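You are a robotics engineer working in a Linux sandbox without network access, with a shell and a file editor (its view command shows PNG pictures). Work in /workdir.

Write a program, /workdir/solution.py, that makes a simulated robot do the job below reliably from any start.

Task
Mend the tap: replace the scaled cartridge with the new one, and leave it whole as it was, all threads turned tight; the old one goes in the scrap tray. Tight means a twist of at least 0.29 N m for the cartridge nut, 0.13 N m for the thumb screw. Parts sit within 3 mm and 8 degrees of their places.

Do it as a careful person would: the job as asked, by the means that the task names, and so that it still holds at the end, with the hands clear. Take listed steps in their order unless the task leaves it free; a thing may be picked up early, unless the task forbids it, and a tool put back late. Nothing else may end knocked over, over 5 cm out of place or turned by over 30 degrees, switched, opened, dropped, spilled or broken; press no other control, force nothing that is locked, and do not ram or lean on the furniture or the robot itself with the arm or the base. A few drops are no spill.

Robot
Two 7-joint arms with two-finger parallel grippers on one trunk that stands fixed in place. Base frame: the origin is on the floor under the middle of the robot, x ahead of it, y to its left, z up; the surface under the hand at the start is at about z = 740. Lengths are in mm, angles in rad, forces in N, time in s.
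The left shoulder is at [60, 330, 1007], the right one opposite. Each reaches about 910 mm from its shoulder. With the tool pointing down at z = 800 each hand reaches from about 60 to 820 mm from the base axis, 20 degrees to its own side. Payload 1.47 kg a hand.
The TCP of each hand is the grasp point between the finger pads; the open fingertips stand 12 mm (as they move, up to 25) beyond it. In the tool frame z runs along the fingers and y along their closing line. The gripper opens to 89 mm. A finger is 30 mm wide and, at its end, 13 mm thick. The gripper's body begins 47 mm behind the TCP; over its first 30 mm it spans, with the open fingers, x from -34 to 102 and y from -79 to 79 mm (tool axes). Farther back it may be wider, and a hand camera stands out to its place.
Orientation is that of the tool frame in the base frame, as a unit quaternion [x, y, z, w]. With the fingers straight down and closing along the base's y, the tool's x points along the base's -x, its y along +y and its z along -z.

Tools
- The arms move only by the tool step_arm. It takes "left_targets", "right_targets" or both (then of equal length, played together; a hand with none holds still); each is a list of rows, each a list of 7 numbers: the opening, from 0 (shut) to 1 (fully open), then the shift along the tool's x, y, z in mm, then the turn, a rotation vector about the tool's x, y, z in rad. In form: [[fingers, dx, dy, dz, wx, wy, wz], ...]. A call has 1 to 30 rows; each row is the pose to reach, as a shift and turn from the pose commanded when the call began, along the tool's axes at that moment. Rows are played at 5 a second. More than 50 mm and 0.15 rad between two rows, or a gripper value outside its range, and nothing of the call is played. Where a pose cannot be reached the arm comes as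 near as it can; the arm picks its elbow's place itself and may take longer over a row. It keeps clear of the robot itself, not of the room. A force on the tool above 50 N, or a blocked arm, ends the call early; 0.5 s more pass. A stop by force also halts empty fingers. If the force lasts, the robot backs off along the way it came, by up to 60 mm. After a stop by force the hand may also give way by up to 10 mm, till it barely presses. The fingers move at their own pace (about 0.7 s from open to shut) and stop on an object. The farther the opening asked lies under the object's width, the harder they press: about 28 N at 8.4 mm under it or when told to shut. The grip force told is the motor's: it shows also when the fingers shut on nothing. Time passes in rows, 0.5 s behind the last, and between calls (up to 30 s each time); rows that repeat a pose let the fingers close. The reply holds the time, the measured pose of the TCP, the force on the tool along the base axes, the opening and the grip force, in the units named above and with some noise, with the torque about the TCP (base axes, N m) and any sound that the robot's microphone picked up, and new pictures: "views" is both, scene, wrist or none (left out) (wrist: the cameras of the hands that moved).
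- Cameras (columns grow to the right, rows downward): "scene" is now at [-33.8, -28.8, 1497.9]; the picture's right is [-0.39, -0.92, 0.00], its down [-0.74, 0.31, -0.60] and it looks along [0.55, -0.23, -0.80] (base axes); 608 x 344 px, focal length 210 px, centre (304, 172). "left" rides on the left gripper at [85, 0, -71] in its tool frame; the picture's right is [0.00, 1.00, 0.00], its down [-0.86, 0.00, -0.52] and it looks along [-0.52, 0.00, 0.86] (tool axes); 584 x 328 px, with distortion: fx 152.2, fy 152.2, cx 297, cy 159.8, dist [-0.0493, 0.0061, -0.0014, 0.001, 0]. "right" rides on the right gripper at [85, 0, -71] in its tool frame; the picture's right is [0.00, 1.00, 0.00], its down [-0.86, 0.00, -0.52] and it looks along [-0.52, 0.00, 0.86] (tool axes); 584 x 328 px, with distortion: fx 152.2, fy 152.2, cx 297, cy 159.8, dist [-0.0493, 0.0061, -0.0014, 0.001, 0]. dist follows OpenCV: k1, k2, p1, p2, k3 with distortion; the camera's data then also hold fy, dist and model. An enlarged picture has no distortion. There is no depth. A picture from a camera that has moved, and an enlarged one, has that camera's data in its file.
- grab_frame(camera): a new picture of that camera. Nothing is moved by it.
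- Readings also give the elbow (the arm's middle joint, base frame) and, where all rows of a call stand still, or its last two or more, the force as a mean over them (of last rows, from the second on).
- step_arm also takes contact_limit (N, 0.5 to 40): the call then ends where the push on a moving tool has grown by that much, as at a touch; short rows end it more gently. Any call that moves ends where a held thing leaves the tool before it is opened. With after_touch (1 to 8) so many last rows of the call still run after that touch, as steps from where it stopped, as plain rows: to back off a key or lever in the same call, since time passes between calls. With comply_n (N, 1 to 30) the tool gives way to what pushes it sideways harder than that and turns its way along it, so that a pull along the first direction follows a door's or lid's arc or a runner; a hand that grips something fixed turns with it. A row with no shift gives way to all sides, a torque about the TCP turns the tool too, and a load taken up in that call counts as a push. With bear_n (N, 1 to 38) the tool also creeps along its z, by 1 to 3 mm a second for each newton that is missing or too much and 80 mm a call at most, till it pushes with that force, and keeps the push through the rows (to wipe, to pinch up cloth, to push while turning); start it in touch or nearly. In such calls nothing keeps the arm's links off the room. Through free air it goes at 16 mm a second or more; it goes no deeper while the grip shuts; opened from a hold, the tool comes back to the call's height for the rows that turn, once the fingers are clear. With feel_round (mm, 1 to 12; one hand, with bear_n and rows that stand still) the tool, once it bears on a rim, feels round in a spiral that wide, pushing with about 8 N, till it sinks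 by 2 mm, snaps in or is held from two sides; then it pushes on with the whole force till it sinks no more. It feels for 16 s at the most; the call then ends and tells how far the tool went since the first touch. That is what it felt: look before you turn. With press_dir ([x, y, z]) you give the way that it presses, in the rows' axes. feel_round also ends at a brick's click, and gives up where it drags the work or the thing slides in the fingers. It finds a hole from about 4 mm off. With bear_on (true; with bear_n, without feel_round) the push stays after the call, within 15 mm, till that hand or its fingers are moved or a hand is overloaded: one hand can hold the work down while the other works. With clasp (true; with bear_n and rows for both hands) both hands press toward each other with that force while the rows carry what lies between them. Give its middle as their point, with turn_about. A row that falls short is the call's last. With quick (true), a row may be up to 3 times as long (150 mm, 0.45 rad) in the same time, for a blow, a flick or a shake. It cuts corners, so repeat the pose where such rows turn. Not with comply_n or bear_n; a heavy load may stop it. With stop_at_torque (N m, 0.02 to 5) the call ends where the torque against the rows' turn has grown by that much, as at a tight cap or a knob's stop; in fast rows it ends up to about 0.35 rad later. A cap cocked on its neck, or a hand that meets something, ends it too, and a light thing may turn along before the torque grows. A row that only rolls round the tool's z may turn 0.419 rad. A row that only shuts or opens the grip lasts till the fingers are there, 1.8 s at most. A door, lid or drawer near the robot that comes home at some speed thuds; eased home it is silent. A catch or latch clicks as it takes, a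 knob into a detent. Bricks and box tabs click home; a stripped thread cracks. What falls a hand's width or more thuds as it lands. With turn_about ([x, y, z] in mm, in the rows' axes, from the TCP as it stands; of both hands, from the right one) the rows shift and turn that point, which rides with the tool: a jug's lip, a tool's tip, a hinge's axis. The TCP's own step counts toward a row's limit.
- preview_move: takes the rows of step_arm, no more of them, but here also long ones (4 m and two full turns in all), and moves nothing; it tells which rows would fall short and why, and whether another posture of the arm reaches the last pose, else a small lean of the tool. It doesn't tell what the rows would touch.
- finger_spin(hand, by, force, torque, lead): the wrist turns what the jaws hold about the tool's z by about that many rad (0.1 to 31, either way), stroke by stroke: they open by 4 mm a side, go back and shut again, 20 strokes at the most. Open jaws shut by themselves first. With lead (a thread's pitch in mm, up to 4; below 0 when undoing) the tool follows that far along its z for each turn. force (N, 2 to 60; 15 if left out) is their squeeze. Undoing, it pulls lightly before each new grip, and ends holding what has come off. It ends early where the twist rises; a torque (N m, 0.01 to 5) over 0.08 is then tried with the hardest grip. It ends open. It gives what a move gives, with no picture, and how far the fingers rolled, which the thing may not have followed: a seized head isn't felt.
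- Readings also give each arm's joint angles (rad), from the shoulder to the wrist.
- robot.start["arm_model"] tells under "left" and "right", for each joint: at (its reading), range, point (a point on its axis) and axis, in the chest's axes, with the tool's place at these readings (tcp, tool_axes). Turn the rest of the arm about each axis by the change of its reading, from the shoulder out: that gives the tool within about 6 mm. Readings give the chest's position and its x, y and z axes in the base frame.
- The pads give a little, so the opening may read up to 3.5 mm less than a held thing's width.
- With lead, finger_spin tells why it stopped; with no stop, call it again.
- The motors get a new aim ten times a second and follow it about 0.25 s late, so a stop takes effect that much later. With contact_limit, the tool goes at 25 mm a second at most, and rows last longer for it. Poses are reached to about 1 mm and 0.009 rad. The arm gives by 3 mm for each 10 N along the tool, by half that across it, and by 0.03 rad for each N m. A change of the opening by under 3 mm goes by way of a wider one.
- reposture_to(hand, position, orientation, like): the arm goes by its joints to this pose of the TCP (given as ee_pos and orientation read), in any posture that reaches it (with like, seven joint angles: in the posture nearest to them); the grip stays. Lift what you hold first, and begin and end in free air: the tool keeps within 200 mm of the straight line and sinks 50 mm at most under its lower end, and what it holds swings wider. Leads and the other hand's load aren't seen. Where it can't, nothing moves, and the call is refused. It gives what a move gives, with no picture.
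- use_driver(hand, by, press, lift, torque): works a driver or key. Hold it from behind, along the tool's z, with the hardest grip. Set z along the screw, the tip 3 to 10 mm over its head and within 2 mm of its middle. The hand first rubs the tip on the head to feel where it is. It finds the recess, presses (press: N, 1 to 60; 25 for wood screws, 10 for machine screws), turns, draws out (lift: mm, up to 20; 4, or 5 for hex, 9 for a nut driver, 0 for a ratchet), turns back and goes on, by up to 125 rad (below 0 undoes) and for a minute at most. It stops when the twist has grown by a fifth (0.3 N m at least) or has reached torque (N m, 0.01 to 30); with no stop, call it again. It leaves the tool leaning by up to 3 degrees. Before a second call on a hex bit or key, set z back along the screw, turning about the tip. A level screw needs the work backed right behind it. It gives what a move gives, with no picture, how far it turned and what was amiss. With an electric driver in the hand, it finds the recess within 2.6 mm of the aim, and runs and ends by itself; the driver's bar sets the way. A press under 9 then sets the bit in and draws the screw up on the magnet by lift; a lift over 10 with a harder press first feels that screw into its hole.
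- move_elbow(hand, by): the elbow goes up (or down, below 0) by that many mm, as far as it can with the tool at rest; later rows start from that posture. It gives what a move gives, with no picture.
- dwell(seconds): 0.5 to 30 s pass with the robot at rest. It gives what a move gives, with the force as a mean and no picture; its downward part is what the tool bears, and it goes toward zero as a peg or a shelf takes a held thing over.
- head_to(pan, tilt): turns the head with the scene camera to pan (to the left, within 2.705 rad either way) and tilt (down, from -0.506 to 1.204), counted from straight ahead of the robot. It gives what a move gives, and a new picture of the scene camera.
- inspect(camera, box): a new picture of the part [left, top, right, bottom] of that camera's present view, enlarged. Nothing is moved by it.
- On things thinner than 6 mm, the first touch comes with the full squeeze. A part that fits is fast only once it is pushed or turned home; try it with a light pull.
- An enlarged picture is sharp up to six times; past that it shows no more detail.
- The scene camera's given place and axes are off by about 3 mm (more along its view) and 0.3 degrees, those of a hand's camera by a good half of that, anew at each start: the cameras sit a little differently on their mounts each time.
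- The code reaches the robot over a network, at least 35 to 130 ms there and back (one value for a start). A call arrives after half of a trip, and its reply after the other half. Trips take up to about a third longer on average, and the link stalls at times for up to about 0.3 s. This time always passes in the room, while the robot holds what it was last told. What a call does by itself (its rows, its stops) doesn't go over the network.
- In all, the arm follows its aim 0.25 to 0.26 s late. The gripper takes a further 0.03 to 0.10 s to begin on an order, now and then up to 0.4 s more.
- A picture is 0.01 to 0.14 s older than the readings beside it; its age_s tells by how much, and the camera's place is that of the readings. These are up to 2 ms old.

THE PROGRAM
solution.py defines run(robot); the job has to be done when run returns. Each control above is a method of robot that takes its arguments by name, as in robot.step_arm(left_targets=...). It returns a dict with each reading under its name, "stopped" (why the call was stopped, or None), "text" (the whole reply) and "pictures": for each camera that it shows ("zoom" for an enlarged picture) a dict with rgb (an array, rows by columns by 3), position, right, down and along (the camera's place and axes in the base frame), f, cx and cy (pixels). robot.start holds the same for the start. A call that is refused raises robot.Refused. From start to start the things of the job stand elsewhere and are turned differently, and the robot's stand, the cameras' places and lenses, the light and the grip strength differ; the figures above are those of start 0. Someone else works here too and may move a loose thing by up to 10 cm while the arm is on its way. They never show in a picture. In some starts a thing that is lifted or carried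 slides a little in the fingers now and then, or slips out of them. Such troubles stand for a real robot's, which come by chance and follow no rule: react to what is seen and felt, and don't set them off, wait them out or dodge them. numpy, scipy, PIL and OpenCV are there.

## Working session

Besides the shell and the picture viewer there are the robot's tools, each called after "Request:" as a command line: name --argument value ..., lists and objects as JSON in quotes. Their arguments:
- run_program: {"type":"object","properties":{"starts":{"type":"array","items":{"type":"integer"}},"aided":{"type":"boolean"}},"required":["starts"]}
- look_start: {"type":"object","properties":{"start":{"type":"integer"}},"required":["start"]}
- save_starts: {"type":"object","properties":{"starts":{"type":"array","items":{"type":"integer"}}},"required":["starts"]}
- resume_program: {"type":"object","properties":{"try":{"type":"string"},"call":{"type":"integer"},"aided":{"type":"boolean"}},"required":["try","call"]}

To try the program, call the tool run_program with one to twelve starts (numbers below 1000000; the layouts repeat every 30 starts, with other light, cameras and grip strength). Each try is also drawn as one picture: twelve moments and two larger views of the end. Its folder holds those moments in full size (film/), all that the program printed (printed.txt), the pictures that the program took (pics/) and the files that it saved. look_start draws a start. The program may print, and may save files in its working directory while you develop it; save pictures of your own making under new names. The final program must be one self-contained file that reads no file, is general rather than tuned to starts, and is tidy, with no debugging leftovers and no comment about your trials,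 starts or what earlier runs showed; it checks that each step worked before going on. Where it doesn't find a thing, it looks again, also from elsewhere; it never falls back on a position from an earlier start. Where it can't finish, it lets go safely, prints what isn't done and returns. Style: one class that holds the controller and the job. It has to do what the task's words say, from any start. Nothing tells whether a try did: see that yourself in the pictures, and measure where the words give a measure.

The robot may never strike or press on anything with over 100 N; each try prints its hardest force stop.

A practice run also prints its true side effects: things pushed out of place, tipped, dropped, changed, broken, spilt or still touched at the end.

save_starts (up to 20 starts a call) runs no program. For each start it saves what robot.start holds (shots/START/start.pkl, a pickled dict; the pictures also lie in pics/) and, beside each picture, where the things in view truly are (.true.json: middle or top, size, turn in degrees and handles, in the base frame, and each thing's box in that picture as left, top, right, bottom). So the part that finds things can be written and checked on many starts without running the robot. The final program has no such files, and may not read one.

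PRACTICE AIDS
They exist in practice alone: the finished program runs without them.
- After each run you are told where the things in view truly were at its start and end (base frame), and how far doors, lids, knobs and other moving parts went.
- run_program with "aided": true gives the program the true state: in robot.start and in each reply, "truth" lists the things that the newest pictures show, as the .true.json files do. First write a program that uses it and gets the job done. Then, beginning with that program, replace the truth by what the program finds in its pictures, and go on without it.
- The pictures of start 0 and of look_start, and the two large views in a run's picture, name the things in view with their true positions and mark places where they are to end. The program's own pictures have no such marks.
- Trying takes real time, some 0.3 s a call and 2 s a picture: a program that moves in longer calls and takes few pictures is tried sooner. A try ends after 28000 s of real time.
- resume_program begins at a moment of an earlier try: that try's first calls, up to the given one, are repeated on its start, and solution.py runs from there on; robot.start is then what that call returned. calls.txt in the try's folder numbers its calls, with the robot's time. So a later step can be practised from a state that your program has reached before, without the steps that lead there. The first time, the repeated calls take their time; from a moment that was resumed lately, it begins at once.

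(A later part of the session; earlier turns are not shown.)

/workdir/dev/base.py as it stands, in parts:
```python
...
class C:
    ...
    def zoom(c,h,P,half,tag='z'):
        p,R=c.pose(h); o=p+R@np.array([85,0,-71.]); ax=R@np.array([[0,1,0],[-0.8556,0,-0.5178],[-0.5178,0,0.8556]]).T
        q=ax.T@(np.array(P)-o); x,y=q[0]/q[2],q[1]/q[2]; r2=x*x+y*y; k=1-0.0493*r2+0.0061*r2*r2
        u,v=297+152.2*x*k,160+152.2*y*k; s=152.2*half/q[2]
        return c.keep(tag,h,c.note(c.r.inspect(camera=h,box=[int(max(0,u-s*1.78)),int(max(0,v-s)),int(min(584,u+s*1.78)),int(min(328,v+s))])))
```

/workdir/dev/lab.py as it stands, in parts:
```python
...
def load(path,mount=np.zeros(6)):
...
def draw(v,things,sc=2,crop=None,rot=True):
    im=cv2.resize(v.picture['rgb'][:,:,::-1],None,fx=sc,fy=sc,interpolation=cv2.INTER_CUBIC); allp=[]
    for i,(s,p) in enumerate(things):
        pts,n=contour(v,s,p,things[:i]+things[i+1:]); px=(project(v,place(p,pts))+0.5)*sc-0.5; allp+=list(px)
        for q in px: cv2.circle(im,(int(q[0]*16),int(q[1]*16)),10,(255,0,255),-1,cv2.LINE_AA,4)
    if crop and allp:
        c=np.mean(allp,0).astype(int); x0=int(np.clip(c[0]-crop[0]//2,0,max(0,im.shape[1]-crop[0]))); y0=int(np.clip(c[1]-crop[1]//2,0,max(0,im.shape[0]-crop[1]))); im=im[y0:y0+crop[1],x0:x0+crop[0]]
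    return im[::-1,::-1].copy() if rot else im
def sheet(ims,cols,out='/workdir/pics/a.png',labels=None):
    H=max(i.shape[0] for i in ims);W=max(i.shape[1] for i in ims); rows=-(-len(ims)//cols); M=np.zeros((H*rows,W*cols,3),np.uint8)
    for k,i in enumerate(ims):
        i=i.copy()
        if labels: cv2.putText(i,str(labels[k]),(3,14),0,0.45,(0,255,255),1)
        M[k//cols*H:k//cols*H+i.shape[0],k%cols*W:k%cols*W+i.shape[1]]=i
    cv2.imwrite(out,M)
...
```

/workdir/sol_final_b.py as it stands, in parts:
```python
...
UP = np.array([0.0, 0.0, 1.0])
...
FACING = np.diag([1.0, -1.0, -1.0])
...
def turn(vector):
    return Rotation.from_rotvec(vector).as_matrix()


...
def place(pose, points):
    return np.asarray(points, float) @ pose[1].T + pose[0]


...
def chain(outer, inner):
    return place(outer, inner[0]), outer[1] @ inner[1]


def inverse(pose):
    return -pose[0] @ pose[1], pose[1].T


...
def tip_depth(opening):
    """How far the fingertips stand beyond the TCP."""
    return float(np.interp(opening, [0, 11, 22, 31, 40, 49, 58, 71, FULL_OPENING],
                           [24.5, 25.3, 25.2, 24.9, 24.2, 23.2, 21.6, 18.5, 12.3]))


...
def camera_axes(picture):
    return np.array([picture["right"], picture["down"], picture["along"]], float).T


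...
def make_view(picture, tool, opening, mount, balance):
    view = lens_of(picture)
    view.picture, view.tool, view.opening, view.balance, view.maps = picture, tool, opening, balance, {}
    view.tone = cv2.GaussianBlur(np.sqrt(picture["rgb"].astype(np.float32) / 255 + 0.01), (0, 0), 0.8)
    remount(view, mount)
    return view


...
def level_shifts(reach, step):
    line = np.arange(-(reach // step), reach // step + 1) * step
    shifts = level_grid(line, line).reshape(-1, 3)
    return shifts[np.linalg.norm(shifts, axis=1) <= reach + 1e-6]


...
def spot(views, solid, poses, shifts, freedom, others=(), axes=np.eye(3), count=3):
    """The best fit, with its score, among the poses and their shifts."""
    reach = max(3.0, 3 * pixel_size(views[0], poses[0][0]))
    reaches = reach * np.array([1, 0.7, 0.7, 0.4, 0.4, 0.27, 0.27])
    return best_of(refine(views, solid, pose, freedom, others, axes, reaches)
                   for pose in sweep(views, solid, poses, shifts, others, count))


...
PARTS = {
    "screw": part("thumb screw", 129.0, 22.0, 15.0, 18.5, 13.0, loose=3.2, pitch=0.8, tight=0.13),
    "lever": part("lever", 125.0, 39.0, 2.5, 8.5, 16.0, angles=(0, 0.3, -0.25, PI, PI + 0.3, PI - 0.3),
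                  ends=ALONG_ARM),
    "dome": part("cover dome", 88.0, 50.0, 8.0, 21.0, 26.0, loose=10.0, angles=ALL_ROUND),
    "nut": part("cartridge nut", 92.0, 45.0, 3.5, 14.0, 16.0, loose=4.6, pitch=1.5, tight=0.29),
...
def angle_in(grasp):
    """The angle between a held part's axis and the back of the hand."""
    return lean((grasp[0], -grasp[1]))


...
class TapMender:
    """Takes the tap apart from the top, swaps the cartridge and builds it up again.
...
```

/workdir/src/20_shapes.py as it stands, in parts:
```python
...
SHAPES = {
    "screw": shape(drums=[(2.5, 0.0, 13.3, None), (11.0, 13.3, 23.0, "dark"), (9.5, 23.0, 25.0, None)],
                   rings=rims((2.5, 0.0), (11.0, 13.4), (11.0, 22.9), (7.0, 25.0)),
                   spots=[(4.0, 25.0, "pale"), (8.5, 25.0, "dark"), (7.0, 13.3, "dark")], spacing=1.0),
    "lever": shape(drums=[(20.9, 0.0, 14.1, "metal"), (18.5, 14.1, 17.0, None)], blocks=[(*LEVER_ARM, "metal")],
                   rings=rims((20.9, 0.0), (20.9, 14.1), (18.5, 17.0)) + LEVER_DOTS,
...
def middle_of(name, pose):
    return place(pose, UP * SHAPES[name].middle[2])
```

```bash
cd /workdir && cat src/30_vision.py
```

```text
# ---------------------------------------------------------------- seeing

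MAT_COLOUR = np.array([0.8, 1.0, 0.83])


def lens_of(picture):
    return SimpleNamespace(focal=float(picture["f"]), centre=np.array([picture["cx"], picture["cy"]], float),
                           dist=picture.get("dist"), size=np.array(picture["rgb"].shape[1::-1]))


def camera_axes(picture):
    return np.array([picture["right"], picture["down"], picture["along"]], float).T


def hsv_of(rgb):
    return cv2.split(cv2.cvtColor(cv2.GaussianBlur(rgb.astype(np.float32) / 255, (0, 0), 1.0), cv2.COLOR_RGB2HSV))


def balance_of(picture):
    """The gains of red, green and blue that take a camera's colour cast off the green mat."""
    hue, saturation, value = hsv_of(picture["rgb"])
    mat = picture["rgb"][(hue > 75) & (hue < 195) & (saturation > 0.12) & (saturation < 0.65) & (value > 0.15)]
    return MAT_COLOUR / np.median(mat / mat[:, 1:2], axis=0) if len(mat) > 3000 else np.ones(3)


def make_view(picture, tool, opening, mount, balance):
    view = lens_of(picture)
    view.picture, view.tool, view.opening, view.balance, view.maps = picture, tool, opening, balance, {}
    view.tone = cv2.GaussianBlur(np.sqrt(picture["rgb"].astype(np.float32) / 255 + 0.01), (0, 0), 0.8)
    remount(view, mount)
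    return view


def remount(view, mount):
    """Set the view's camera by its mount: its place on the tool, and the turn by which its given axes are off."""
    view.camera = place(view.tool, mount[:3]), turn(view.tool[1] @ mount[3:]) @ camera_axes(view.picture)


def project(view, points):
    inner = local(view.camera, points)
    flat = inner[..., :2] / np.maximum(inner[..., 2:], 1.0)
    if view.dist is not None:
        k1, k2, p1, p2 = view.dist[:4]
        x, y = np.clip(flat[..., 0], -3, 3), np.clip(flat[..., 1], -3, 3)
        square = x * x + y * y
        radial = 1 + k1 * square + k2 * square ** 2
        flat = np.stack([x * radial + 2 * p1 * x * y + p2 * (square + 2 * x * x),
                         y * radial + 2 * p2 * x * y + p1 * (square + 2 * y * y)], -1)
    return flat * view.focal + view.centre


def pixel_size(view, point):
    return float(max(local(view.camera, point)[2], 20.0) / view.focal)


def inside(view, pixels, margin=2):
    return np.all((pixels >= margin) & (pixels < view.size - 1 - margin), axis=-1)


def lookup(image, pixels):
    grid = pixels.reshape(len(pixels), -1, 2).astype(np.float32)
    found = cv2.remap(image, grid, None, cv2.INTER_LINEAR, borderMode=cv2.BORDER_REPLICATE)
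    return found.reshape(pixels.shape[:-1] + image.shape[2:])


def hidden(points, eye, drums, blocks, shrink=0.35):
    """Which points a solid hides from the eye."""
    result, points = np.zeros(len(points), bool), np.ascontiguousarray(points.T)
    rays = eye[:, None] - points
    rays[np.abs(rays) < 1e-9] = 1e-9
    a, b, c = ((one[:2] * other[:2]).sum(0) for one, other in ((rays, rays), (rays, points), (points, points)))
    for radius, low, high in drums:
        root = b * b - a * (c - (radius - shrink) ** 2)
        span = np.sqrt(np.maximum(root, 0))
        one, other = (low + shrink - points[2]) / rays[2], (high - shrink - points[2]) / rays[2]
        first = np.maximum((-b - span) / a, np.minimum(one, other))
        last = np.minimum((-b + span) / a, np.maximum(one, other))
        result |= (root > 0) & (np.maximum(first, 0) < np.minimum(last, 1))
    if len(blocks):
        low, high = np.transpose(blocks, (1, 2, 0))[..., None]
        one, other = (low + shrink - points[:, None]) / rays[:, None], (high - shrink - points[:, None]) / rays[:, None]
        first, last = np.minimum(one, other).max(0), np.maximum(one, other).min(0)
        result |= np.any(np.maximum(first, 0) < np.minimum(last, 1), axis=0)
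    return result


def unhidden(points, eye, things):
    """Which points none of the things, (shape, pose) pairs, hides from the eye."""
    seen, rays = np.ones(len(points), bool), points - eye
    for solid, pose in things:
        toward = place(pose, solid.middle) - eye
        shares = np.clip(rays @ toward / np.sum(rays * rays, axis=1), 0, 1)
        near = seen & (np.linalg.norm(rays * shares[:, None] - toward, axis=1) < solid.size)
        if near.any():
            seen[near] = ~hidden(local(pose, points[near]), local(pose, eye), solid.drums, solid.blocks)
    return seen


def in_sight(view, points, things=()):
    """Which points are in the picture and behind neither the gripper nor any of the things."""
    eye, gripper = view.camera[0], finger_blocks(view.opening) + [((-34, -45, -200), (45, 45, -47))]
    framed = inside(view, project(view, points)) & (local(view.camera, points)[:, 2] > 10)
    behind_gripper = hidden(local(view.tool, points), local(view.tool, eye), (), gripper, -0.8)
    return framed & ~behind_gripper & unhidden(points, eye, things)


def contour(view, solid, pose, others=()):
    """The edge points of a thing that the view shows, in the thing's axes, with their normals in the picture."""
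    points, tangents = [solid.points], [solid.tangents]
    eye = local(pose, view.camera[0])
    for radius, low, high in solid.drums:
        if high - low >= 5 and np.hypot(*eye[:2]) > radius:
            heights = np.arange(low + solid.spacing / 2, high, solid.spacing)
            for side in (-1, 1):
                foot = level(bearing(eye) + side * np.arccos(radius / np.hypot(*eye[:2]))) * radius
                points.append(foot + heights[:, None] * UP)
                tangents.append(np.tile(UP, (len(heights), 1)))
    points, tangents = np.concatenate(points), np.concatenate(tangents)
    along = project(view, place(pose, points + tangents * 0.5)) - project(view, place(pose, points))
    length = np.linalg.norm(along, axis=1)
    seen = in_sight(view, place(pose, points), [(solid, pose), *others])
    seen &= length > 0.12 / pixel_size(view, pose[0])
    return points[seen], along[seen][:, ::-1] * [-1, 1] / length[seen, None]


def nearest_edges(view, pixels, normals, reach):
    """Search along each normal; gives the offset of the likeliest edge in pixels and its strength (0 to 1)."""
    steps = np.arange(-np.ceil(reach) - 1.5, np.ceil(reach) + 1.6, 0.5)
    line = pixels[:, None] + normals[:, None] * steps[:, None]
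    aside = normals[:, None, ::-1] * [1.2, -1.2]
    profile = (lookup(view.tone, line) + lookup(view.tone, line + aside) + lookup(view.tone, line - aside)) / 3
    slope = np.linalg.norm(profile[:, 2:] - profile[:, :-2], axis=2)
    before, middle, after, steps = slope[:, :-2], slope[:, 1:-1], slope[:, 2:], steps[2:-2]
    strength = np.where((middle >= before) & (middle > after), middle ** 2 / (middle ** 2 + 0.025 ** 2), 0)
    best = np.argmax(strength * np.exp(-0.5 * (steps / (0.6 * reach)) ** 2), axis=1)
    chosen = np.arange(len(best)), best
    curve = np.minimum(before[chosen] - 2 * middle[chosen] + after[chosen], -1e-6)
    return steps[best] + np.clip(0.25 * (before[chosen] - after[chosen]) / curve, -0.25, 0.25), strength[chosen]


def colour_map(view, colour):
    """How well each pixel fits a colour, from 0 to 1."""
    if colour not in view.maps:
        hue, saturation, value = hsv_of(np.minimum(view.picture["rgb"] * view.balance, 255 * view.balance.min()))

        def band(x, *corners):
            return np.interp(x, corners, [0, 1, 1, 0]).astype(np.float32)

        green = band(hue, 70, 90, 170, 185) * band(saturation, 0.07, 0.12, 0.38, 0.48) * band(value, 0.06, 0.12, 2, 3)
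        pale = band(saturation, -1, 0, 0.25, 0.4) * (1 - green)
        glare = band(view.picture["rgb"][..., 1], 240, 252, 256, 257)
        wood = band(hue, 15, 25, 70, 85) * band(saturation, 0.03, 0.1, 0.6, 0.7) * band(value, 0.35, 0.5, 2, 3)
        view.maps.update(
            green=green, metal=pale, pale=pale * band(value, 0.12, 0.25, 2, 3),
            blue=band(hue, 200, 212, 240, 255) * band(saturation, 0.32, 0.52, 2, 3),
            brass=band(hue, 12, 24, 65, 85) * band(saturation, 0.15, 0.27, 2, 3),
            wood=np.maximum(wood, glare * pale),
            red=band((hue + 180) % 360, 160, 170, 190, 198) * band(saturation, 0.45, 0.6, 2, 3),
            dark=band(value, -1, 0, 0.2, 0.34) * (1 - 0.7 * green))
    return view.maps[colour]


def edge_maps(view, spread):
    """For eight directions of the normal: how clear an edge lies within spread pixels."""
    if spread not in view.maps:
        tone = cv2.GaussianBlur(view.tone, (0, 0), 0.3 + 0.25 * spread)
        dx, dy = cv2.Sobel(tone, -1, 1, 0, scale=0.125), cv2.Sobel(tone, -1, 0, 1, scale=0.125)
        xx, xy, yy = (dx * dx).sum(2), (dx * dy).sum(2), (dy * dy).sum(2)
        clear = (xx + yy) / (xx + yy + (0.022 / (1 + 0.15 * spread)) ** 2)
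        disc = cv2.getStructuringElement(cv2.MORPH_ELLIPSE, (spread // 2 * 2 + 1,) * 2)
        maps = []
        for a in np.arange(8) * PI / 8:
            share = (xx * np.cos(a) ** 2 + xy * np.sin(2 * a) + yy * np.sin(a) ** 2) / (xx + yy + 1e-9)
            maps.append(cv2.dilate((clear * share ** 4).astype(np.float32), disc))
        view.maps[spread] = np.array(maps) - 0.5 * np.mean(maps, 0)
    return view.maps[spread]


def telling_skin(view, solid, pose, others):
    """Which points of a thing's surface show their own colour; bright metal may mirror the mat instead."""
    points, normals = place(pose, solid.skin), solid.normals @ pose[1].T
    rays = points - view.camera[0]
    mirrored = rays - 2 * normals * np.sum(rays * normals, axis=1, keepdims=True)
    telling = (solid.colours != "metal") | (mirrored[:, 2] > 0.1 * np.linalg.norm(rays, axis=1))
    return np.flatnonzero(telling & in_sight(view, points, [(solid, pose), *others]))


def likeness(view, solid, pose, shifts, spread, others=(), most=160):
    """How well the picture shows the thing at each shift of the pose: (by its edges, by its colours)."""
    def sum_at(images, layers, points):
        inner = local(view.camera, points).T.astype(np.float32)[:, None] + inner_shifts[:, :, None]
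        scale = np.float32(view.focal) / np.maximum(inner[2], 1)
        x, y = (np.floor(inner[i] * scale + np.float32(view.centre[i] + 0.5)).astype(np.int32) for i in (0, 1))
        width, height = view.size
        seen = (x > 1) & (x < width - 2) & (y > 1) & (y < height - 2)
        return (images.take(((layers * height + y) * width + x) * seen) * seen).sum(1)

    inner_shifts = (shifts @ view.camera[1]).T.astype(np.float32)
    points, normals = contour(view, solid, pose, others)
    some = slice(None, None, len(points) // most + 1)
    directions = np.rint(np.arctan2(normals[some, 1], normals[some, 0]) / (PI / 8)).astype(int) % 8
    by_edges = sum_at(edge_maps(view, spread), directions, place(pose, points[some])) / max(len(directions), 12)
    seen = telling_skin(view, solid, pose, others)
    seen = seen[::len(seen) // (most // 2) + 1]
    if len(seen) < 4:
        return by_edges, np.full(len(shifts), 0.5)
    by_colours = sum(sum_at(colour_map(view, colour), 0, place(pose, solid.skin[seen[solid.colours[seen] == colour]]))
                     for colour in set(solid.colours[seen])) / max(len(seen), 12)
    if len(solid.surround):
        around = place(pose, solid.surround)
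        around = around[unhidden(around, view.camera[0], [(solid, pose), *others])]
        by_colours *= np.minimum(1.3 * sum_at(colour_map(view, "green"), 0, around) / max(len(around), 12), 1) ** 2
    return by_edges, by_colours


def colour_share(view, solid, pose, others):
    """How much of a thing shows in its colours."""
    return likeness(view, solid, pose, np.zeros((1, 3)), 1, others)[1][0]


def sweep(views, solid, poses, shifts, others=(), count=3):
    """The likeliest few of the poses, each tried at all shifts."""
    step = np.sort(np.linalg.norm(shifts - shifts[0], axis=1))[1] if len(shifts) > 1 else 1.0
    spreads = [int(np.clip(step / pixel_size(view, poses[0][0]), 1, 9)) for view in views]
    ranked = []
    for pose in poses:
        by_edges, by_colours = np.sum([likeness(view, solid, pose, shifts, spread, others)
                                       for view, spread in zip(views, spreads)], axis=0)
        score = by_edges + 0.35 * by_colours
        for _ in range(count):
            best = np.argmax(score)
            ranked.append((score[best], (pose[0] + shifts[best], pose[1])))
            score[np.linalg.norm(shifts - shifts[best], axis=1) < 3.1 * step] = -1
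    return [pose for _, pose in sorted(ranked, key=lambda entry: -entry[0])[:count]]


def level_grid(xs, ys, z=0.0):
    return np.stack(np.meshgrid(xs, ys, [z]), -1)[:, :, 0].astype(float)


def level_shifts(reach, step):
    line = np.arange(-(reach // step), reach // step + 1) * step
    shifts = level_grid(line, line).reshape(-1, 3)
    return shifts[np.linalg.norm(shifts, axis=1) <= reach + 1e-6]


def space_shifts(reach, step):
    shifts = (np.arange(-reach, reach + 1, step)[:, None, None] * UP + level_shifts(reach, step)).reshape(-1, 3)
    return shifts[np.linalg.norm(shifts, axis=1) <= reach + step / 2]


def edge_equations(view, solid, pose, reach, others=()):
    """For each edge point: where it is, how its pixel follows a shift of it, how far off it is, and its weight."""
    points, normals = contour(view, solid, pose, others)
    if not len(points):
        return np.zeros((0, 3)), np.zeros((0, 3)), np.zeros(0), np.zeros(0)
    points = place(pose, points)
    pixels = project(view, points)
    reach = max(reach / pixel_size(view, pose[0]), 1.5)
    offsets, strength = nearest_edges(view, pixels, normals, reach)
    slopes = np.stack([np.sum((project(view, points + step) - pixels) * normals, 1) for step in np.eye(3) / 10], 1) * 10
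    return points, slopes, offsets, strength / (1 + (offsets / (0.35 * reach)) ** 2) ** 2


def refine(views, solid, pose, freedom, others=(), axes=np.eye(3), reaches=(3, 2, 2, 1.2, 1.2, 0.8, 0.8)):
    """Draw a pose onto the edges. freedom: how far it may well shift along, and turn about, each of the axes.

    Gives the pose and a score from 0 to 1: the share of its edges that is there, less what its colours lack.
    """
    pivot, gone = solid.points.mean(0), np.zeros(6)
    stiffness = np.diag(1 / np.maximum(np.array(freedom, float), 1e-4) ** 2)
    for reach in reaches:
        centre = place(pose, pivot)
        normal, pull = stiffness.copy(), -stiffness @ gone
        for view in views:
            points, slopes, offsets, weights = edge_equations(view, solid, pose, reach, others)
            rows = np.hstack([slopes @ axes, np.cross(points - centre, slopes) @ axes])
            normal += 0.25 * (rows.T * weights) @ rows
            pull += 0.25 * (rows.T * weights) @ offsets
        step = np.linalg.solve(normal, pull)
        gone += step
        turned = turn(axes @ step[3:]) @ pose[1]
        pose = centre + axes @ step[:3] - turned @ pivot, turned
    scores = []
    for view in views:
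        weights = edge_equations(view, solid, pose, max(1.6, 3 * pixel_size(view, pose[0])), others)[3]
        by_colours = colour_share(view, solid, pose, others)
        expected = max(len(weights), 0.6 * len(contour(view, solid, pose)[0]), 40)
        scores.append(solid.dullness * weights.sum() / expected * min(1.0, 0.4 + 0.8 * by_colours))
    return pose, float(np.mean(scores))


def best_of(fits):
    """Of pairs that end in a score, the one with the highest."""
    return max(fits, key=lambda fit: fit[1])


def spot(views, solid, poses, shifts, freedom, others=(), axes=np.eye(3), count=3):
    """The best fit, with its score, among the poses and their shifts."""
    reach = max(3.0, 3 * pixel_size(views[0], poses[0][0]))
    reaches = reach * np.array([1, 0.7, 0.7, 0.4, 0.4, 0.27, 0.27])
    return best_of(refine(views, solid, pose, freedom, others, axes, reaches)
                   for pose in sweep(views, solid, poses, shifts, others, count))


def spot_standing(view, solid, poses, shifts, others=(), count=3):
    """The best fit of a large thing on the table: a coarse sweep, then a fine one about each of its likeliest poses."""
    return best_of(spot([view], solid, [(origin, turn_z(angle) @ axes) for angle in np.arange(-2, 3) * 0.04],
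                        level_shifts(12, 2), (10, 10, 0, 0, 0, 0.2), others, count=2)
                   for origin, axes in sweep([view], solid, poses, shifts, others, count))


def spot_any_way(views, name, guess, others):
    """The best fit of a part that has its middle near that of a guess, however it is turned; this takes two views."""
    def about(centre, turns):
        return [(centre - axes @ solid.middle, axes) for axes in turns]

    def polish(pose, first_turn=np.eye(3)):
        turns = [pose[1] @ first_turn @ turn(nudge) for nudge in space_shifts(1, 1) * 5 / solid.size]
        pose = spot(views, solid, about(place(pose, solid.middle), turns), space_shifts(4.5, 1.5),
                    (5, 5, 5, 0.3, 0.3, 0.3), others, count=2)[0]
        return refine(views, solid, pose, (3, 3, 3, 0.2, 0.2, 0.2), others)

    def merit(fit):
        """The score, with a bonus where the marks on the part's top show as they should and a loss where not."""
        weights = np.concatenate([edge_equations(view, TOP_MARKS[name], fit[0], 1.6, [(solid, fit[0]), *others])[3]
                                  for view in views])
        return fit[1] + 0.5 * np.sum(weights - 0.33) / max(len(weights), 20)

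    solid = SHAPES[name]
    poses = about(place(guess, solid.middle), [axes for _, axes in (guess, *ways_to_rest(name, guess[0]))])
    best = best_of(map(polish, sweep(views, solid, poses, space_shifts(15, 3), others, count=6)))
    return max(best, polish(best[0], FACING), key=merit) if name in TOP_MARKS else best


def turn_to_key(views, pose, others):
    """Spin a cartridge's pose to its square stem and then to its key; the score tells how clear the key is."""
    others = [(SHAPES["new"], spun(pose, PI + bearing(local(pose, views[-1].camera[0])))), *others]
    poses = [spun(pose, angle) for angle in np.arange(0, PI / 2, 0.08)]
    stem = spot(views[::-1], STEM_SHAPE, poses, np.zeros((1, 3)), (0.4, 0.4, 0.2, 0, 0, 0.1), others, count=4)[0]
    fits = []
    for quarter in range(4):
        turned = spun((pose[0], stem[1]), quarter * PI / 2)
        score = max(refine([view], KEY_SHAPE, turned, (0.5, 0.5, 0.5, 0, 0, 0), others, reaches=(1.5, 1))[1]
                    for view in views)
        fits.append((turned, score))
    return best_of(fits)


def seen_from_above(view, image, grid):
    """An image of the view laid onto a level grid of points; zero where the view doesn't show them."""
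    seen = in_sight(view, grid.reshape(-1, 3)).reshape(grid.shape[:2] + (1,) * (image.ndim - 2))
    return lookup(image, project(view, grid)) * seen


def changes(view, earlier, grid):
    """How much a view differs from an earlier one from the same place, from 0 to 1, on a level grid."""
    now, then = (seen_from_above(each, each.tone, grid) for each in (view, earlier))
    both = (now[..., 0] > 0) & (then[..., 0] > 0)
    gain = np.median(then[both] / now[both], axis=0)
    return np.clip(np.linalg.norm(now * gain - then, axis=2) * both / 0.15 - 0.35, 0, 1).astype(np.float32)


def peaks(weights, grid, size, count):
    """The points of the grid about which the weights gather in patches of about that radius."""
    cells = size / apart(grid[0, 0], grid[0, 1])
    heap = cv2.GaussianBlur(weights, (0, 0), 0.5 * cells) - 0.8 * cv2.GaussianBlur(weights, (0, 0), 1.5 * cells)
    found = []
    while len(found) < count and heap.max() > 0.06:
        row, column = np.unravel_index(np.argmax(heap), heap.shape)
        found.append(grid[row, column])
        cv2.circle(heap, (int(column), int(row)), int(1.2 * cells) + 4, 0, -1)
    return found
```

```bash
cd /workdir && grep -n "" runs/048_start2167/calls.txt | sed -n 250,300p | cut -c1-200; cat runs/048_start2167/pics/268_zoom.json; python3 - <<'E'
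import cv2,glob,numpy as np
fs=sorted(glob.glob('/workdir/runs/048_start2167/pics/*zoom.png'))
fs=[f for f in fs if 255<=int(f.split('/')[-1][:3])<=300]
print([f.split('/')[-1] for f in fs])
E
```

```text
250:250 477.3 s inspect
251:251 479.5 s step_arm
252:252 479.6 s inspect
253:253 483.1 s step_arm
254:254 483.1 s inspect
255:255 489.4 s step_arm
256:256 489.5 s inspect
257:257 491.9 s step_arm
258:258 492.0 s inspect
259:259 496.0 s step_arm
260:260 496.0 s inspect
261:261 502.5 s step_arm
262:262 502.5 s inspect
263:263 502.8 s inspect
264:264 508.1 s step_arm
265:265 508.2 s inspect
266:266 508.3 s inspect
267:267 508.9 s inspect
268:268 509.4 s inspect
269:269 510.0 s inspect
270:270 515.1 s step_arm
271:271 518.0 s step_arm
272:272 518.1 s inspect
273:273 518.2 s inspect
274:274 519.2 s inspect
275:275 519.8 s inspect
276:276 523.6 s step_arm
277:277 526.5 s step_arm
278:278 526.5 s inspect
279:279 526.7 s inspect
280:280 527.2 s inspect
281:281 528.3 s inspect
282:282 528.8 s inspect
283:283 529.6 s inspect
284:284 531.8 s step_arm
285:285 532.6 s step_arm
286:286 533.9 s step_arm
287:287 538.7 s step_arm
288:288 538.8 s inspect
289:289 541.2 s step_arm
290:290 541.2 s inspect
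291:291 545.3 s step_arm
292:292 545.4 s inspect
293:293 552.4 s step_arm
294:294 552.5 s inspect
295:295 552.6 s inspect
296:296 558.0 s step_arm
297:297 558.0 s inspect
298:298 558.2 s inspect
299:299 558.9 s inspect
300:300 559.5 s inspect
{"position": [488.1, 35.7, 980.7], "right": [0.9937, 0.1122, 0.0014], "down": [0.0952, -0.8503, 0.5175], "along": [0.0592, -0.5141, -0.8557], "f": 515.6, "cx": 294.5, "cy": 67.8, "age_s": 0.104}['257_zoom.png', '259_zoom.png', '261_zoom.png', '268_zoom.png', '277_zoom.png', '279_zoom.png', '281_zoom.png', '283_zoom.png', '285_zoom.png', '287_zoom.png', '290_zoom.png', '292_zoom.png', '294_zoom.png', '296_zoom.png', '298_zoom.png', '300_zoom.png']
```

View /workdir/runs/048_start2167/pics/268_zoom.png

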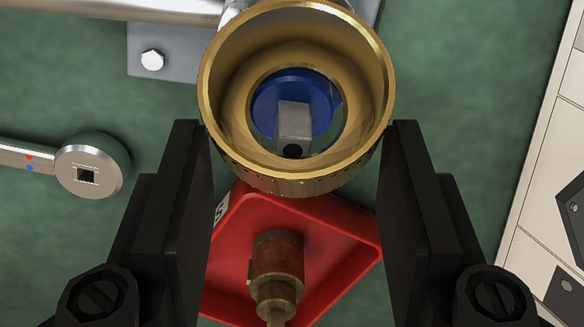

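```bash
cd /workdir && cat > dev/t_swing.py <<'E'
exec(open('/workdir/dev/off.py').read())
import time
st=pickle.load(open('/workdir/shots/7/start.pkl','rb'))
job=TapMender(SimpleNamespace(Refused=KeyError,start=st)); job.hand='left'
lens=job.lenses['left']
d=json.load(open('runs/048_start2167/pics/268_zoom.json')); d['rgb']=cv2.imread('runs/048_start2167/pics/268_zoom.png')[:,:,::-1].copy()
tool=chain((np.array(d['position']),camera_axes(d)),inverse(lens.camera))
tool=(tool[0],Rotation.from_matrix(tool[1]).as_matrix())
print(tool)
view=make_view(d,tool,44.0,job.mounts['left'],np.ones(3))
solid=SHAPES['nut']; data=PARTS['nut']
grasp=inverse((UP*(data.tips+tip_depth(45)),FACING))
expected=chain(tool,grasp)
others=[]
pose,score=spot([view],solid,[expected],level_shifts(1.5,.5),(0.8,0.6,0.3,0.005,0.02,0),others,tool[1],count=2); print('plain',score)
pads=place(tool,UP*15)
for angs in (np.arange(-4,5)*0.1,np.arange(-16,17)*0.1,np.arange(-10,11)*0.16):
    t=time.time()
    swings=[turn(tool[1][:,1]*a) for a in angs]
    poses=[(pads+s@(expected[0]-pads),s@expected[1]) for s in swings]
    shifts=np.array([tool[1][:,0]*x-UP*z for z in np.arange(-3,26,1.0) for x in np.arange(-4,5,1.0)])
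    slid,sc=spot([view],solid,poses,shifts,(2,.6,3,.01,.1,0),others,tool[1],count=6)
    g=chain(inverse(tool),slid); print(sc,angle_in(g),g[0],middle_of('nut',g),time.time()-t)
shifts=np.array([tool[1][:,0]*x-UP*z for z in np.arange(-6,26,2.0) for x in np.arange(-12,13,2.0)])
slid,sc=spot([view],solid,poses,shifts,(2,.6,3,.01,.1,0),others,tool[1],count=6)
g=chain(inverse(tool),slid); print(sc,angle_in(g),g[0],middle_of('nut',g))
sheet([draw(view,[(solid,slid)],rot=False)],1)
E
python3 dev/t_swing.py; cat src/20_shapes.py | sed -n 1,185p
```

```text
(array([498.6 , -49.16, 910.21]), array([[-0.11,  0.99,  0.  ],
       [ 0.99,  0.11,  0.  ],
       [-0.  ,  0.  , -1.  ]]))
plain 0.1536730728350855
0.29059558819857734 0.45929402236833294 [-3.59  0.06 52.11] [ 1.28  0.07 42.25] 0.23497533798217773
0.42761460808454743 1.397633047671131 [-10.67  -0.18  39.89] [ 0.17 -0.18 37.99] 0.2985725402832031
0.4322959077674413 1.4263999580705604 [-10.06  -0.43  38.76] [ 0.83 -0.43 37.18] 0.19609522819519043
0.513902313231657 0.9396377276916865 [-0.08 -0.15 45.49] [ 8.8  -0.15 39.  ]
# ---------------------------------------------------------------- shapes

def grid_on(low, high, spacing):
    """Points on the faces of a block."""
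    lines = [np.linspace(a, b, max(2, int(np.ceil((b - a) / spacing)) + 1)) for a, b in zip(low, high)]
    points = np.stack(np.meshgrid(*lines), -1).reshape(-1, 3)
    return points[np.any(np.isclose(points, low) | np.isclose(points, high), axis=1)]


def circle(radius, z, spacing, least):
    angles = np.linspace(0, 2 * PI, max(least, int(2 * PI * radius / spacing)), endpoint=False)
    return np.array([level(angle) * radius + UP * z for angle in angles])


def shape(drums=(), blocks=(), rings=(), lines=(), spots=(), spacing=1.5, footprint=None, dullness=1.0):
    """Sample the edges and the coloured surfaces of a thing.

    drums: (radius, low, high, colour), about the axis; blocks: (low corner, high corner, colour);
    rings: (x, y, z, radius); lines: (from, to); spots: (radius, z, colour), on level faces;
    footprint: a block that has the green mat about it; dullness: by how much its edges are fainter than most.
    """
    points, tangents, patches = [], [], []
    for x, y, z, radius in rings:
        ring = circle(radius, 0, spacing, 12)
        points += list(ring + [x, y, z])
        tangents += list(np.cross(UP, ring) / radius)
    for start, end in np.array(lines, float).reshape(-1, 2, 3):
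        length = np.linalg.norm(end - start)
        count = max(2, int(length / spacing))
        points += [start + (end - start) * (i + 0.5) / count for i in range(count)]
        tangents += [(end - start) / length] * count
    for radius, low, high, colour in drums:
        heights = np.linspace(low, high, max(3, int((high - low) / 4) + 2))[1:-1]
        wall = circle(radius, 0, 4, 8)
        patches += [(wall + UP * z, wall / radius, colour) for z in heights]
    for low, high, colour in blocks:
        faces = grid_on(low, high, min(3 * spacing, np.sort(np.subtract(high, low))[1] / 3))
        normals = np.isclose(faces, high) * 1.0 - np.isclose(faces, low)
        flat = np.abs(normals).sum(1) == 1
        patches.append((faces[flat], normals[flat], colour))
    patches += [(circle(radius, z, 4, 8), UP, colour) for radius, z, colour in spots]
    skin = [(point, normal, colour) for patch, normals, colour in patches if colour
            for point, normal in zip(*np.broadcast_arrays(patch, normals))]
    points, surround = np.array(points), np.zeros((0, 3))
    if footprint:
        surround = grid_on(at(footprint[0], 0) - [9, 9, 1], at(footprint[1], 0) + [9, 9, 1], 12)
        outside = np.any(np.abs(surround - np.clip(surround, *footprint)) > 8, axis=1)
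        surround = surround[(surround[:, 2] > 0) & outside] - UP
    middle = (points.min(0) + points.max(0)) / 2
    extremes = np.concatenate([points, *(grid_on(low, high, 1e3) for low, high, _ in blocks)])
    return SimpleNamespace(
        drums=[drum[:3] for drum in drums], blocks=[block[:2] for block in blocks], spacing=spacing,
        points=points, tangents=np.array(tangents), middle=middle, size=np.linalg.norm(extremes - middle, axis=1).max(),
        skin=np.reshape([entry[0] for entry in skin], (-1, 3)), colours=np.array([entry[2] for entry in skin], str),
        normals=np.reshape([entry[1] for entry in skin], (-1, 3)), extremes=extremes, surround=surround,
        dullness=dullness)


def rims(*pairs):
    return [(0, 0, z, radius) for radius, z in pairs]


def outline(low, high, z):
    corners = [(low[0], low[1], z), (high[0], low[1], z), (high[0], high[1], z), (low[0], high[1], z)]
    return [(corners[i - 1], corners[i]) for i in range(4)]


def frame(low, high):
    uprights = [((x, y, low[2]), (x, y, high[2])) for x in (low[0], high[0]) for y in (low[1], high[1])]
    return outline(low, high, low[2]) + outline(low, high, high[2]) + uprights


STEM = (-4.4, -4.4, 51.0), (4.4, 4.4, 66.0)
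KEY = (17.0, -2.5, 18.0), (19.8, 2.5, 33.0)
LEVER_ARM = (19.0, -8.4, 9.0), (87.0, 8.4, 15.7)
LEVER_HOLE = (-4.8, -4.8), (4.8, 4.8)
LEVER_HOOKED = np.array([4.5, 0.0, 12.0]), turn_y(0.93)
LEVER_DOTS = [(33.9, y, 15.8, 2.0) for y in (-4.0, 4.0)]
PLATE = (-44.6, -69.6, 0.0), (74.5, 69.6, 15.0)
SPOUT = ((0.0, -11.0, 38.0), (60.0, 11.0, 68.5)), ((60.0, -11.0, 42.0), (115.0, 11.0, 78.0))
BOLTS = np.array([(x, y, 18.3) for x in (-31.4, 60.7) for y in (-56.0, 56.0)])
BOARD = (-110.0, -85.0, 0.0), (110.0, 85.0, 13.0)
TRAY = (-58.5, -48.5, 0.0), (58.5, 48.5, 30.0)
LEAFLET = (-3.0, -210.0, 0.0), (0.0, 210.0, 297.0)
LEAFLET_LEAN = 0.47
SOCKET_ON_BOARD = np.array([72.0, -37.6, 14.0])
SCREW_IN_SOCKET = 2.0


def cartridge(body, trim, dullness):
    return shape(drums=[(17.0, 0.0, 7.0, trim), (17.0, 7.0, 37.3, body), (12.0, 37.3, 51.0, body)],
                 blocks=[(*STEM, trim), (*KEY, None)], lines=frame(*STEM),
                 rings=rims((17.0, 0.5), (17.0, 7.0), (16.8, 37.2), (12.0, 37.3), (11.7, 50.8), (2.6, 66.0)),
                 spots=[(14.5, 37.3, body), (9.0, 51.0, body)], dullness=dullness)


def tray():
    (x0, y0, _), (x1, y1, top) = TRAY
    walls = [((x0, y0, 0), (x1, y1, 4)), ((x0, y0, 0), (x0 + 2, y1, top)), ((x1 - 2, y0, 0), (x1, y1, top)),
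             ((x0, y0, 0), (x1, y0 + 2, top)), ((x0, y1 - 2, 0), (x1, y1, top))]
    return shape(blocks=[(*wall, "red") for wall in walls], lines=outline(*TRAY, top) + outline(*TRAY, 0),
                 spacing=4.0)


SHAPES = {
    "screw": shape(drums=[(2.5, 0.0, 13.3, None), (11.0, 13.3, 23.0, "dark"), (9.5, 23.0, 25.0, None)],
                   rings=rims((2.5, 0.0), (11.0, 13.4), (11.0, 22.9), (7.0, 25.0)),
                   spots=[(4.0, 25.0, "pale"), (8.5, 25.0, "dark"), (7.0, 13.3, "dark")], spacing=1.0),
    "lever": shape(drums=[(20.9, 0.0, 14.1, "metal"), (18.5, 14.1, 17.0, None)], blocks=[(*LEVER_ARM, "metal")],
                   rings=rims((20.9, 0.0), (20.9, 14.1), (18.5, 17.0)) + LEVER_DOTS,
                   lines=outline(*LEVER_HOLE, 17.0) + outline(*LEVER_HOLE, 0.0) + frame(*LEVER_ARM),
                   spots=[(14.0, 17.0, "metal"), (14.0, 0.0, "metal")]),
    "dome": shape(drums=[(25.0, 0.0, 29.6, "metal"), (20.3, 29.6, 34.2, None), (13.0, 34.2, 35.6, None)],
                  rings=rims((25.0, 0.0), (23.3, 0.0), (25.0, 29.6), (20.3, 34.2), (12.8, 35.6)),
                  spots=[(16.5, 35.2, "metal")]),
    "nut": shape(drums=[(22.7, 0.0, 21.0, None), (21.7, 21.0, 22.0, None)],
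                 rings=rims((22.7, 0.2), (20.0, 0.0), (22.7, 21.0), (21.7, 22.0), (12.6, 22.0)),
                 spots=[(15.5, 22.0, "brass"), (19.0, 22.0, "brass")]),
    "new": cartridge("blue", "pale", 1.15),
    "old": cartridge("brass", "brass", 1.35),
    "socket": shape(drums=[(6.2, 0.0, 14.6, None)], rings=rims((6.2, 0.0), (6.2, 14.6), (3.2, 14.6)), spacing=0.7),
    "board": shape(blocks=[(*BOARD, "wood")], lines=frame(*BOARD), spacing=6.0, footprint=BOARD),
    "tray": tray(),
    "leaflet": shape(blocks=[(*LEAFLET, "pale")], lines=frame(*LEAFLET), spacing=10.0),
    "body": shape(drums=[(25.0, 15.0, 88.0, None), (20.0, 88.0, 101.0, None)],
                  blocks=[(*PLATE, "metal"), *((*block, None) for block in SPOUT)],
                  rings=[(*bolt, 5.6) for bolt in BOLTS], lines=frame(*PLATE), spacing=2.5, footprint=PLATE),
}
STEM_SHAPE = shape(blocks=[(*STEM, None)], lines=frame(*STEM), spacing=0.7)
KEY_SHAPE = shape(blocks=[(*KEY, "pale")], lines=frame(*KEY), spacing=0.7)
TOP_MARKS = {"lever": shape(rings=LEVER_DOTS, spacing=0.7), "dome": shape(rings=rims((12.8, 35.6))),
             "nut": shape(rings=rims((12.6, 22.0)))}


def distance_to(solid, points):
    """How far points, in the thing's axes, lie outside it; below 0 within."""
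    gaps = [np.stack([np.hypot(points[:, 0], points[:, 1]) - radius,
                      np.maximum(low - points[:, 2], points[:, 2] - high)], 1) for radius, low, high in solid.drums]
    gaps += [np.maximum(np.subtract(low, points), np.subtract(points, high)) for low, high in solid.blocks]
    return np.min([np.linalg.norm(np.maximum(gap, 0), axis=1) + np.minimum(gap.max(1), 0) for gap in gaps], axis=0)


def finger_blocks(opening):
    """The fingers and their links as blocks in tool axes."""
    half, tip, blocks = opening / 2, tip_depth(opening), []
    for near, far, low, high in ((half, half + 14, tip - 45, tip), (half + 2, half + 22, tip - 45, tip - 14),
                                 (half + 2, half + 34, -75, tip - 32)):
        blocks += [((-15, near, low), (15, far, high)), ((-15, -far, low), (15, -near, high))]
    return blocks


@lru_cache(maxsize=None)
def hand_shape(opening):
    """The fingers, the gripper's body, the camera, the box opposite, the wrist and the outer links, in tool axes."""
    fingers = finger_blocks(opening)
    bulk = [((-34, -47, -125), (34, 47, -47)), ((30, -22, -120), (102, 22, -50)), ((-58, -19, -122), (-30, 19, -79)),
            ((-48, -48, -250), (48, 48, -120)), ((-12, 52, -90), (12, 79, -34)), ((-12, -79, -90), (12, -52, -34))]
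    points = np.concatenate([grid_on(*block, 7.5) for block in fingers] + [grid_on(*block, 14) for block in bulk])
    return SimpleNamespace(drums=[], blocks=fingers + bulk, points=points)


def resting(name, point, axes):
    """The pose of a thing, turned to these axes, that rests on a level surface with its middle over a point."""
    solid = SHAPES[name]
    return at(point - axes[:, 2] * solid.middle[2], point[2] - (solid.points @ axes[2]).min()), axes


def ways_to_rest(name, point):
    """A thing's poses at a point: standing, leaning, lying and upside down, each turned all ways."""
    if name in ("board", "tray"):
        turns = [turn_z(yaw) for yaw in np.arange(0, PI, 0.1)]
    elif name == "lever":
        turns = [turn_z(yaw) @ turn_y(dip) @ turn([roll * PI / 4, 0, 0]) for yaw in np.arange(40) * PI / 20
                 for roll, dip in enumerate((0.1, 0.18, 0.14, 0.12, 0.0, 0.12, 0.14, 0.18))]
    else:
        turns = [np.eye(3), turn_z(PI / 4), turn_y(PI)]
        turns += [turn_z(yaw) @ turn_y(slant) for slant, count in ((0.5, 10), (1.05, 20), (PI / 2, 20), (2.3, 14))
                  for yaw in np.arange(count) * 2 * PI / count]
    return [resting(name, point, axes) for axes in turns]


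def middle_of(name, pose):
    return place(pose, UP * SHAPES[name].middle[2])
```

```bash
cd /workdir && cat dev/trace.py; ls -d runs/04[2-7]_* | tr '\n' ' '; ls dev
```

```text
# ======================= development tracing =======================
import json, time, traceback, functools
np.set_printoptions(precision=1, suppress=True, linewidth=200)
TRUE = {'screw':'thumb screw','lever':'tap lever','dome':'cover dome','nut':'cartridge nut','new':'new cartridge','old':'scaled cartridge','tray':'scrap tray','board':'tap kit board'}
LOG = open('log.txt','w',buffering=1); G = SimpleNamespace(job=None,depth=0,n=0,truth={},view=None,fresh={},hook=None,limit=2500)
def log(*a): print('%4.0f'%(G.job.state['t'] if G.job else 0),' '*G.depth+' '.join(str(x) for x in a),file=LOG)
def note(rep):
    for t in rep.get('truth') or []: G.truth[t['name']]=t; G.fresh[t['name']]=G.n
def fmt(x):
    if isinstance(x,tuple) and len(x)==2 and isinstance(x[1],np.ndarray) and x[1].shape==(3,3):
        return '(%s ln%.2f x%.2f z%.2f)'%(np.asarray(x[0]),lean(x),bearing(x[1][:,0]),bearing(x[1][:,2]))
    if isinstance(x,(float,np.floating)): return '%.2f'%x
    if isinstance(x,(list,tuple)): return '['+' '.join(fmt(y) for y in x)+']'
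    if isinstance(x,SimpleNamespace): return 'v%d'%getattr(x,'n',-1)
    return str(x)
def versus(name,pose):
    t=G.truth.get(TRUE.get(name))
    if not t or pose is None: return ''
    c=place(pose,{'lever':[34,0,8.5],'new':[1.5,0,33],'old':[1.5,0,33],'screw':[0,0,12.5],'dome':[0,0,18],'nut':[0,0,11],'tray':[0,0,15],'board':[0,0,14.5]}[name])
    return 'ERR%s tilt %d/%d dyaw %d age %d'%(c-t['centre'],np.degrees(lean(pose)),t['tilt'],np.degrees(wrap(bearing(pose[1][:,0])-np.radians(t['yaw']-90))),G.n-G.fresh[TRUE[name]])
_spot=spot
def spot(views,solid,poses,shifts,*a,**k):
    t0=time.process_time(); r=_spot(views,solid,poses,shifts,*a,**k); name=next((n for n,s in SHAPES.items() if s is solid),'stem')
    if not getattr(G,'inner',0) and not getattr(G,'quiet',0): log('spot',name,fmt(views),len(poses),fmt(r),versus(name,r[0]) if name in TRUE else '','%.1fs'%(time.process_time()-t0))
    FITS.write(json.dumps(dict(name=name,views=[getattr(v,'n',-1) for v in views],p=np.asarray(r[0][0]).tolist(),R=r[0][1].tolist(),score=r[1]))+'\n')
    return r
FITS=open('fits.jsonl','w',buffering=1)
_any=spot_any_way
def spot_any_way(views,name,*a):
    t0=time.process_time(); G.inner=1; r=_any(views,name,*a); G.inner=0; log('any',name,fmt(views),fmt(r),versus(name,r[0]),'%.1fs'%(time.process_time()-t0)); return r
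_key=turn_to_key
def turn_to_key(*a):
    r=_key(*a); log('key',fmt(r),versus('new',r[0])); return r
_bare=TapMender.is_bare
def is_bare(self,points):
    keep=self.look; seen=[]
    self.look=lambda *a: seen.append(keep(*a)) or seen[-1]
    r=_bare(self,points); del self.look; view=seen[0]
    p=points[in_sight(view,points,self.things()+self.held_thing())]
    log('BARE',len(p),len(points),'%.2f'%lookup(colour_map(view,'green'),project(view,p)).mean() if len(p) else ''); return r
TapMender.is_bare=is_bare
def traced(name):
    f=getattr(TapMender,name)
    @functools.wraps(f)
    def g(self,*a,**k):
        log('>',name,self.hand[0],*[fmt(x) for x in a if name!='is_bare']); G.depth+=1
        if name=='calibrate': G.quiet=1
        try: r=f(self,*a,**k)
        except Exception as e:
            G.depth-=1; G.quiet=0; log('!',name,repr(e)[:200]); raise
        G.depth-=1; extra=''
        if name=='calibrate': G.quiet=0; extra=fmt(self.poses['body'])+str(self.mounts[self.hand]*[1,1,1,1e3,1e3,1e3])+versus('screw',self.poses['screw'])
        if name=='in_hand': extra=fmt(self.grasp)+versus(self.held,chain(self.tool(),self.grasp))
        if name=='locate': extra=versus(a[0],r)
        if name=='examine': extra=versus(a[0],r[0])
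        if r is not None or extra: log('<',name,fmt(r),extra)
        return r
    setattr(TapMender,name,g)
for _n in 'way_out fasten_lever survey calibrate prepare set_aside unwind put_in_socket put_in_tray scrap_old put_on locate examine make_room nudge socket_in_place watch_tap in_hand pick_up lift let_go set_down park lower_into find_socket park_screw unscrew pull_tight twist_now screw_home insert sits make_safe is_bare find_tray'.split():
    if hasattr(TapMender,_n): traced(_n)
_call=TapMender.call
def call(self,control,**k):
    G.job=self
    if self.state['t']>G.limit: raise SystemError('too long')
    r=_call(self,control,**k); note(r); h=self.hand; rows=k.get(h+'_targets')
    ex={a:b for a,b in r.items() if a not in('stopped','text','t','pictures','truth') and not a.startswith(('left_','right_','chest','head')) and 'allow a turn' not in a}
    s=self.stance(); G.prev=getattr(G,'want',None)
    if control!='dwell': log('.',control if not rows else len(rows),h[0],s[:3],'t%.2f y%.2f'%(np.hypot(*s[3:5]),s[5]),np.array(self.reading('joint angles')),'F',self.reading('ft_force'),'Mz',self.reading('moment')[2],'w',self.reading('width'),self.reading('grasp_force'),
        {a:b for a,b in k.items() if a not in (h+'_targets','views')} or '',(r['stopped'] or '')[:100],str(ex)[:300] if ex else '')
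    if G.hook: G.hook(self)
    return r
TapMender.call=call
_picture=TapMender.picture
def picture(self,*a):
    robot=self.robot
    class Spy:
        def inspect(s,**k): r=robot.inspect(**k); G.n+=1; note(r); s.truth=r.get('truth'); return r
    self.robot=spy=Spy()
    try: v=_picture(self,*a)
    finally: self.robot=robot
    v.n=G.n; d={x:(b.tolist() if hasattr(b,'tolist') else b) for x,b in v.picture.items() if x!='rgb'}
    d.update(balance=v.balance.tolist(),hand=self.hand,truth=spy.truth,tcp=v.tool[0].tolist(),quat=self.reading('orientation'),width=v.opening,mount=self.mounts[self.hand].tolist(),
             poses={n:[np.asarray(p[0]).tolist(),p[1].tolist()] for n,p in self.poses.items()},held=self.held,grasp=self.held and [self.grasp[0].tolist(),self.grasp[1].tolist()])
    cv2.imwrite('v%03d.png'%G.n,v.picture['rgb'][:,:,::-1]); json.dump(d,open('v%03d.json'%G.n,'w')); return v
TapMender.picture=picture
def run(robot):
    note(robot.start); t0=time.process_time()
    try:
        job=TapMender(robot); G.job=job
        globals().get('experiment',TapMender.work)(job)
    except Exception: log(traceback.format_exc()); print(traceback.format_exc()[-400:])
    print('t %.0f cpu %.0f pics %d'%(job.state['t'],time.process_time()-t0,G.n))
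runs/042_start2024 runs/042_start2025 runs/042_start2026 runs/042_start2027 runs/042_start2028 runs/042_start2029 runs/042_start2030 runs/042_start2031 runs/042_start2032 runs/042_start2033 runs/042_start2034 runs/042_start2035 runs/043_start2036 runs/043_start2037 runs/043_start2038 runs/043_start2039 runs/043_start2040 runs/043_start2041 runs/043_start2042 runs/043_start2043 runs/043_start2044 runs/043_start2045 runs/043_start2046 runs/043_start2047 runs/044_start1 runs/045_start2048 runs/045_start2049 runs/045_start2050 runs/045_start2051 runs/045_start2052 runs/045_start2053 runs/045_start2054 runs/045_start2057 runs/045_start2059 runs/045_start2063 runs/045_start2071 runs/045_start2072 runs/046_start2100 runs/046_start2101 runs/046_start2103 runs/046_start2104 runs/046_start2113 runs/046_start2114 runs/046_start2130 runs/046_start2131 runs/046_start2133 runs/046_start2134 runs/046_start2143 runs/046_start2144 runs/047_start2002 runs/047_start2003 runs/047_start2008 runs/047_start2042 runs/047_start2048 runs/047_start2053 runs/047_start2054 runs/047_start2057 runs/047_start2113 runs/047_start2114 runs/047_start2134 runs/047_start2144 a1.py
base.py
build.sh
cal0.py
cal1.py
drop.py
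drop2.py
drop3.py
drops.py
e1.py
e10.py
e2.py
e3.py
e4.py
e5.py
e6.py
e7.py
e8.py
e9.py
ed.py
fit.py
geo.py
girth.py
hand.py
hough.py
lab.py
lg.sh
mc.py
mont.py
mounts.pkl
moved.py
off.py
p1.py
pairs.py
slips.py
spots.py
steep.py
sum.py
t1.py
t10.py
t11.py
t12.py
t13.py
t14.py
t15.py
t16.py
t17.py
t18.py
t19.py
t2.py
t20.py
t21.py
t3.py
t30.py
t31.py
t32.py
t33.py
t34.py
t35.py
t36.py
t4.py
t40.py
t41.py
t42.py
t43.py
t44.py
t45.py
t46.py
t5.py
t50.py
t6.py
t60.py
t61.py
t62.py
t63.py
t64.pkl
t64.py
t65.py
t66.py
t7.py
t8.py
t9.py
t_swing.py
tapmove.py
trace.py
tw.py
```

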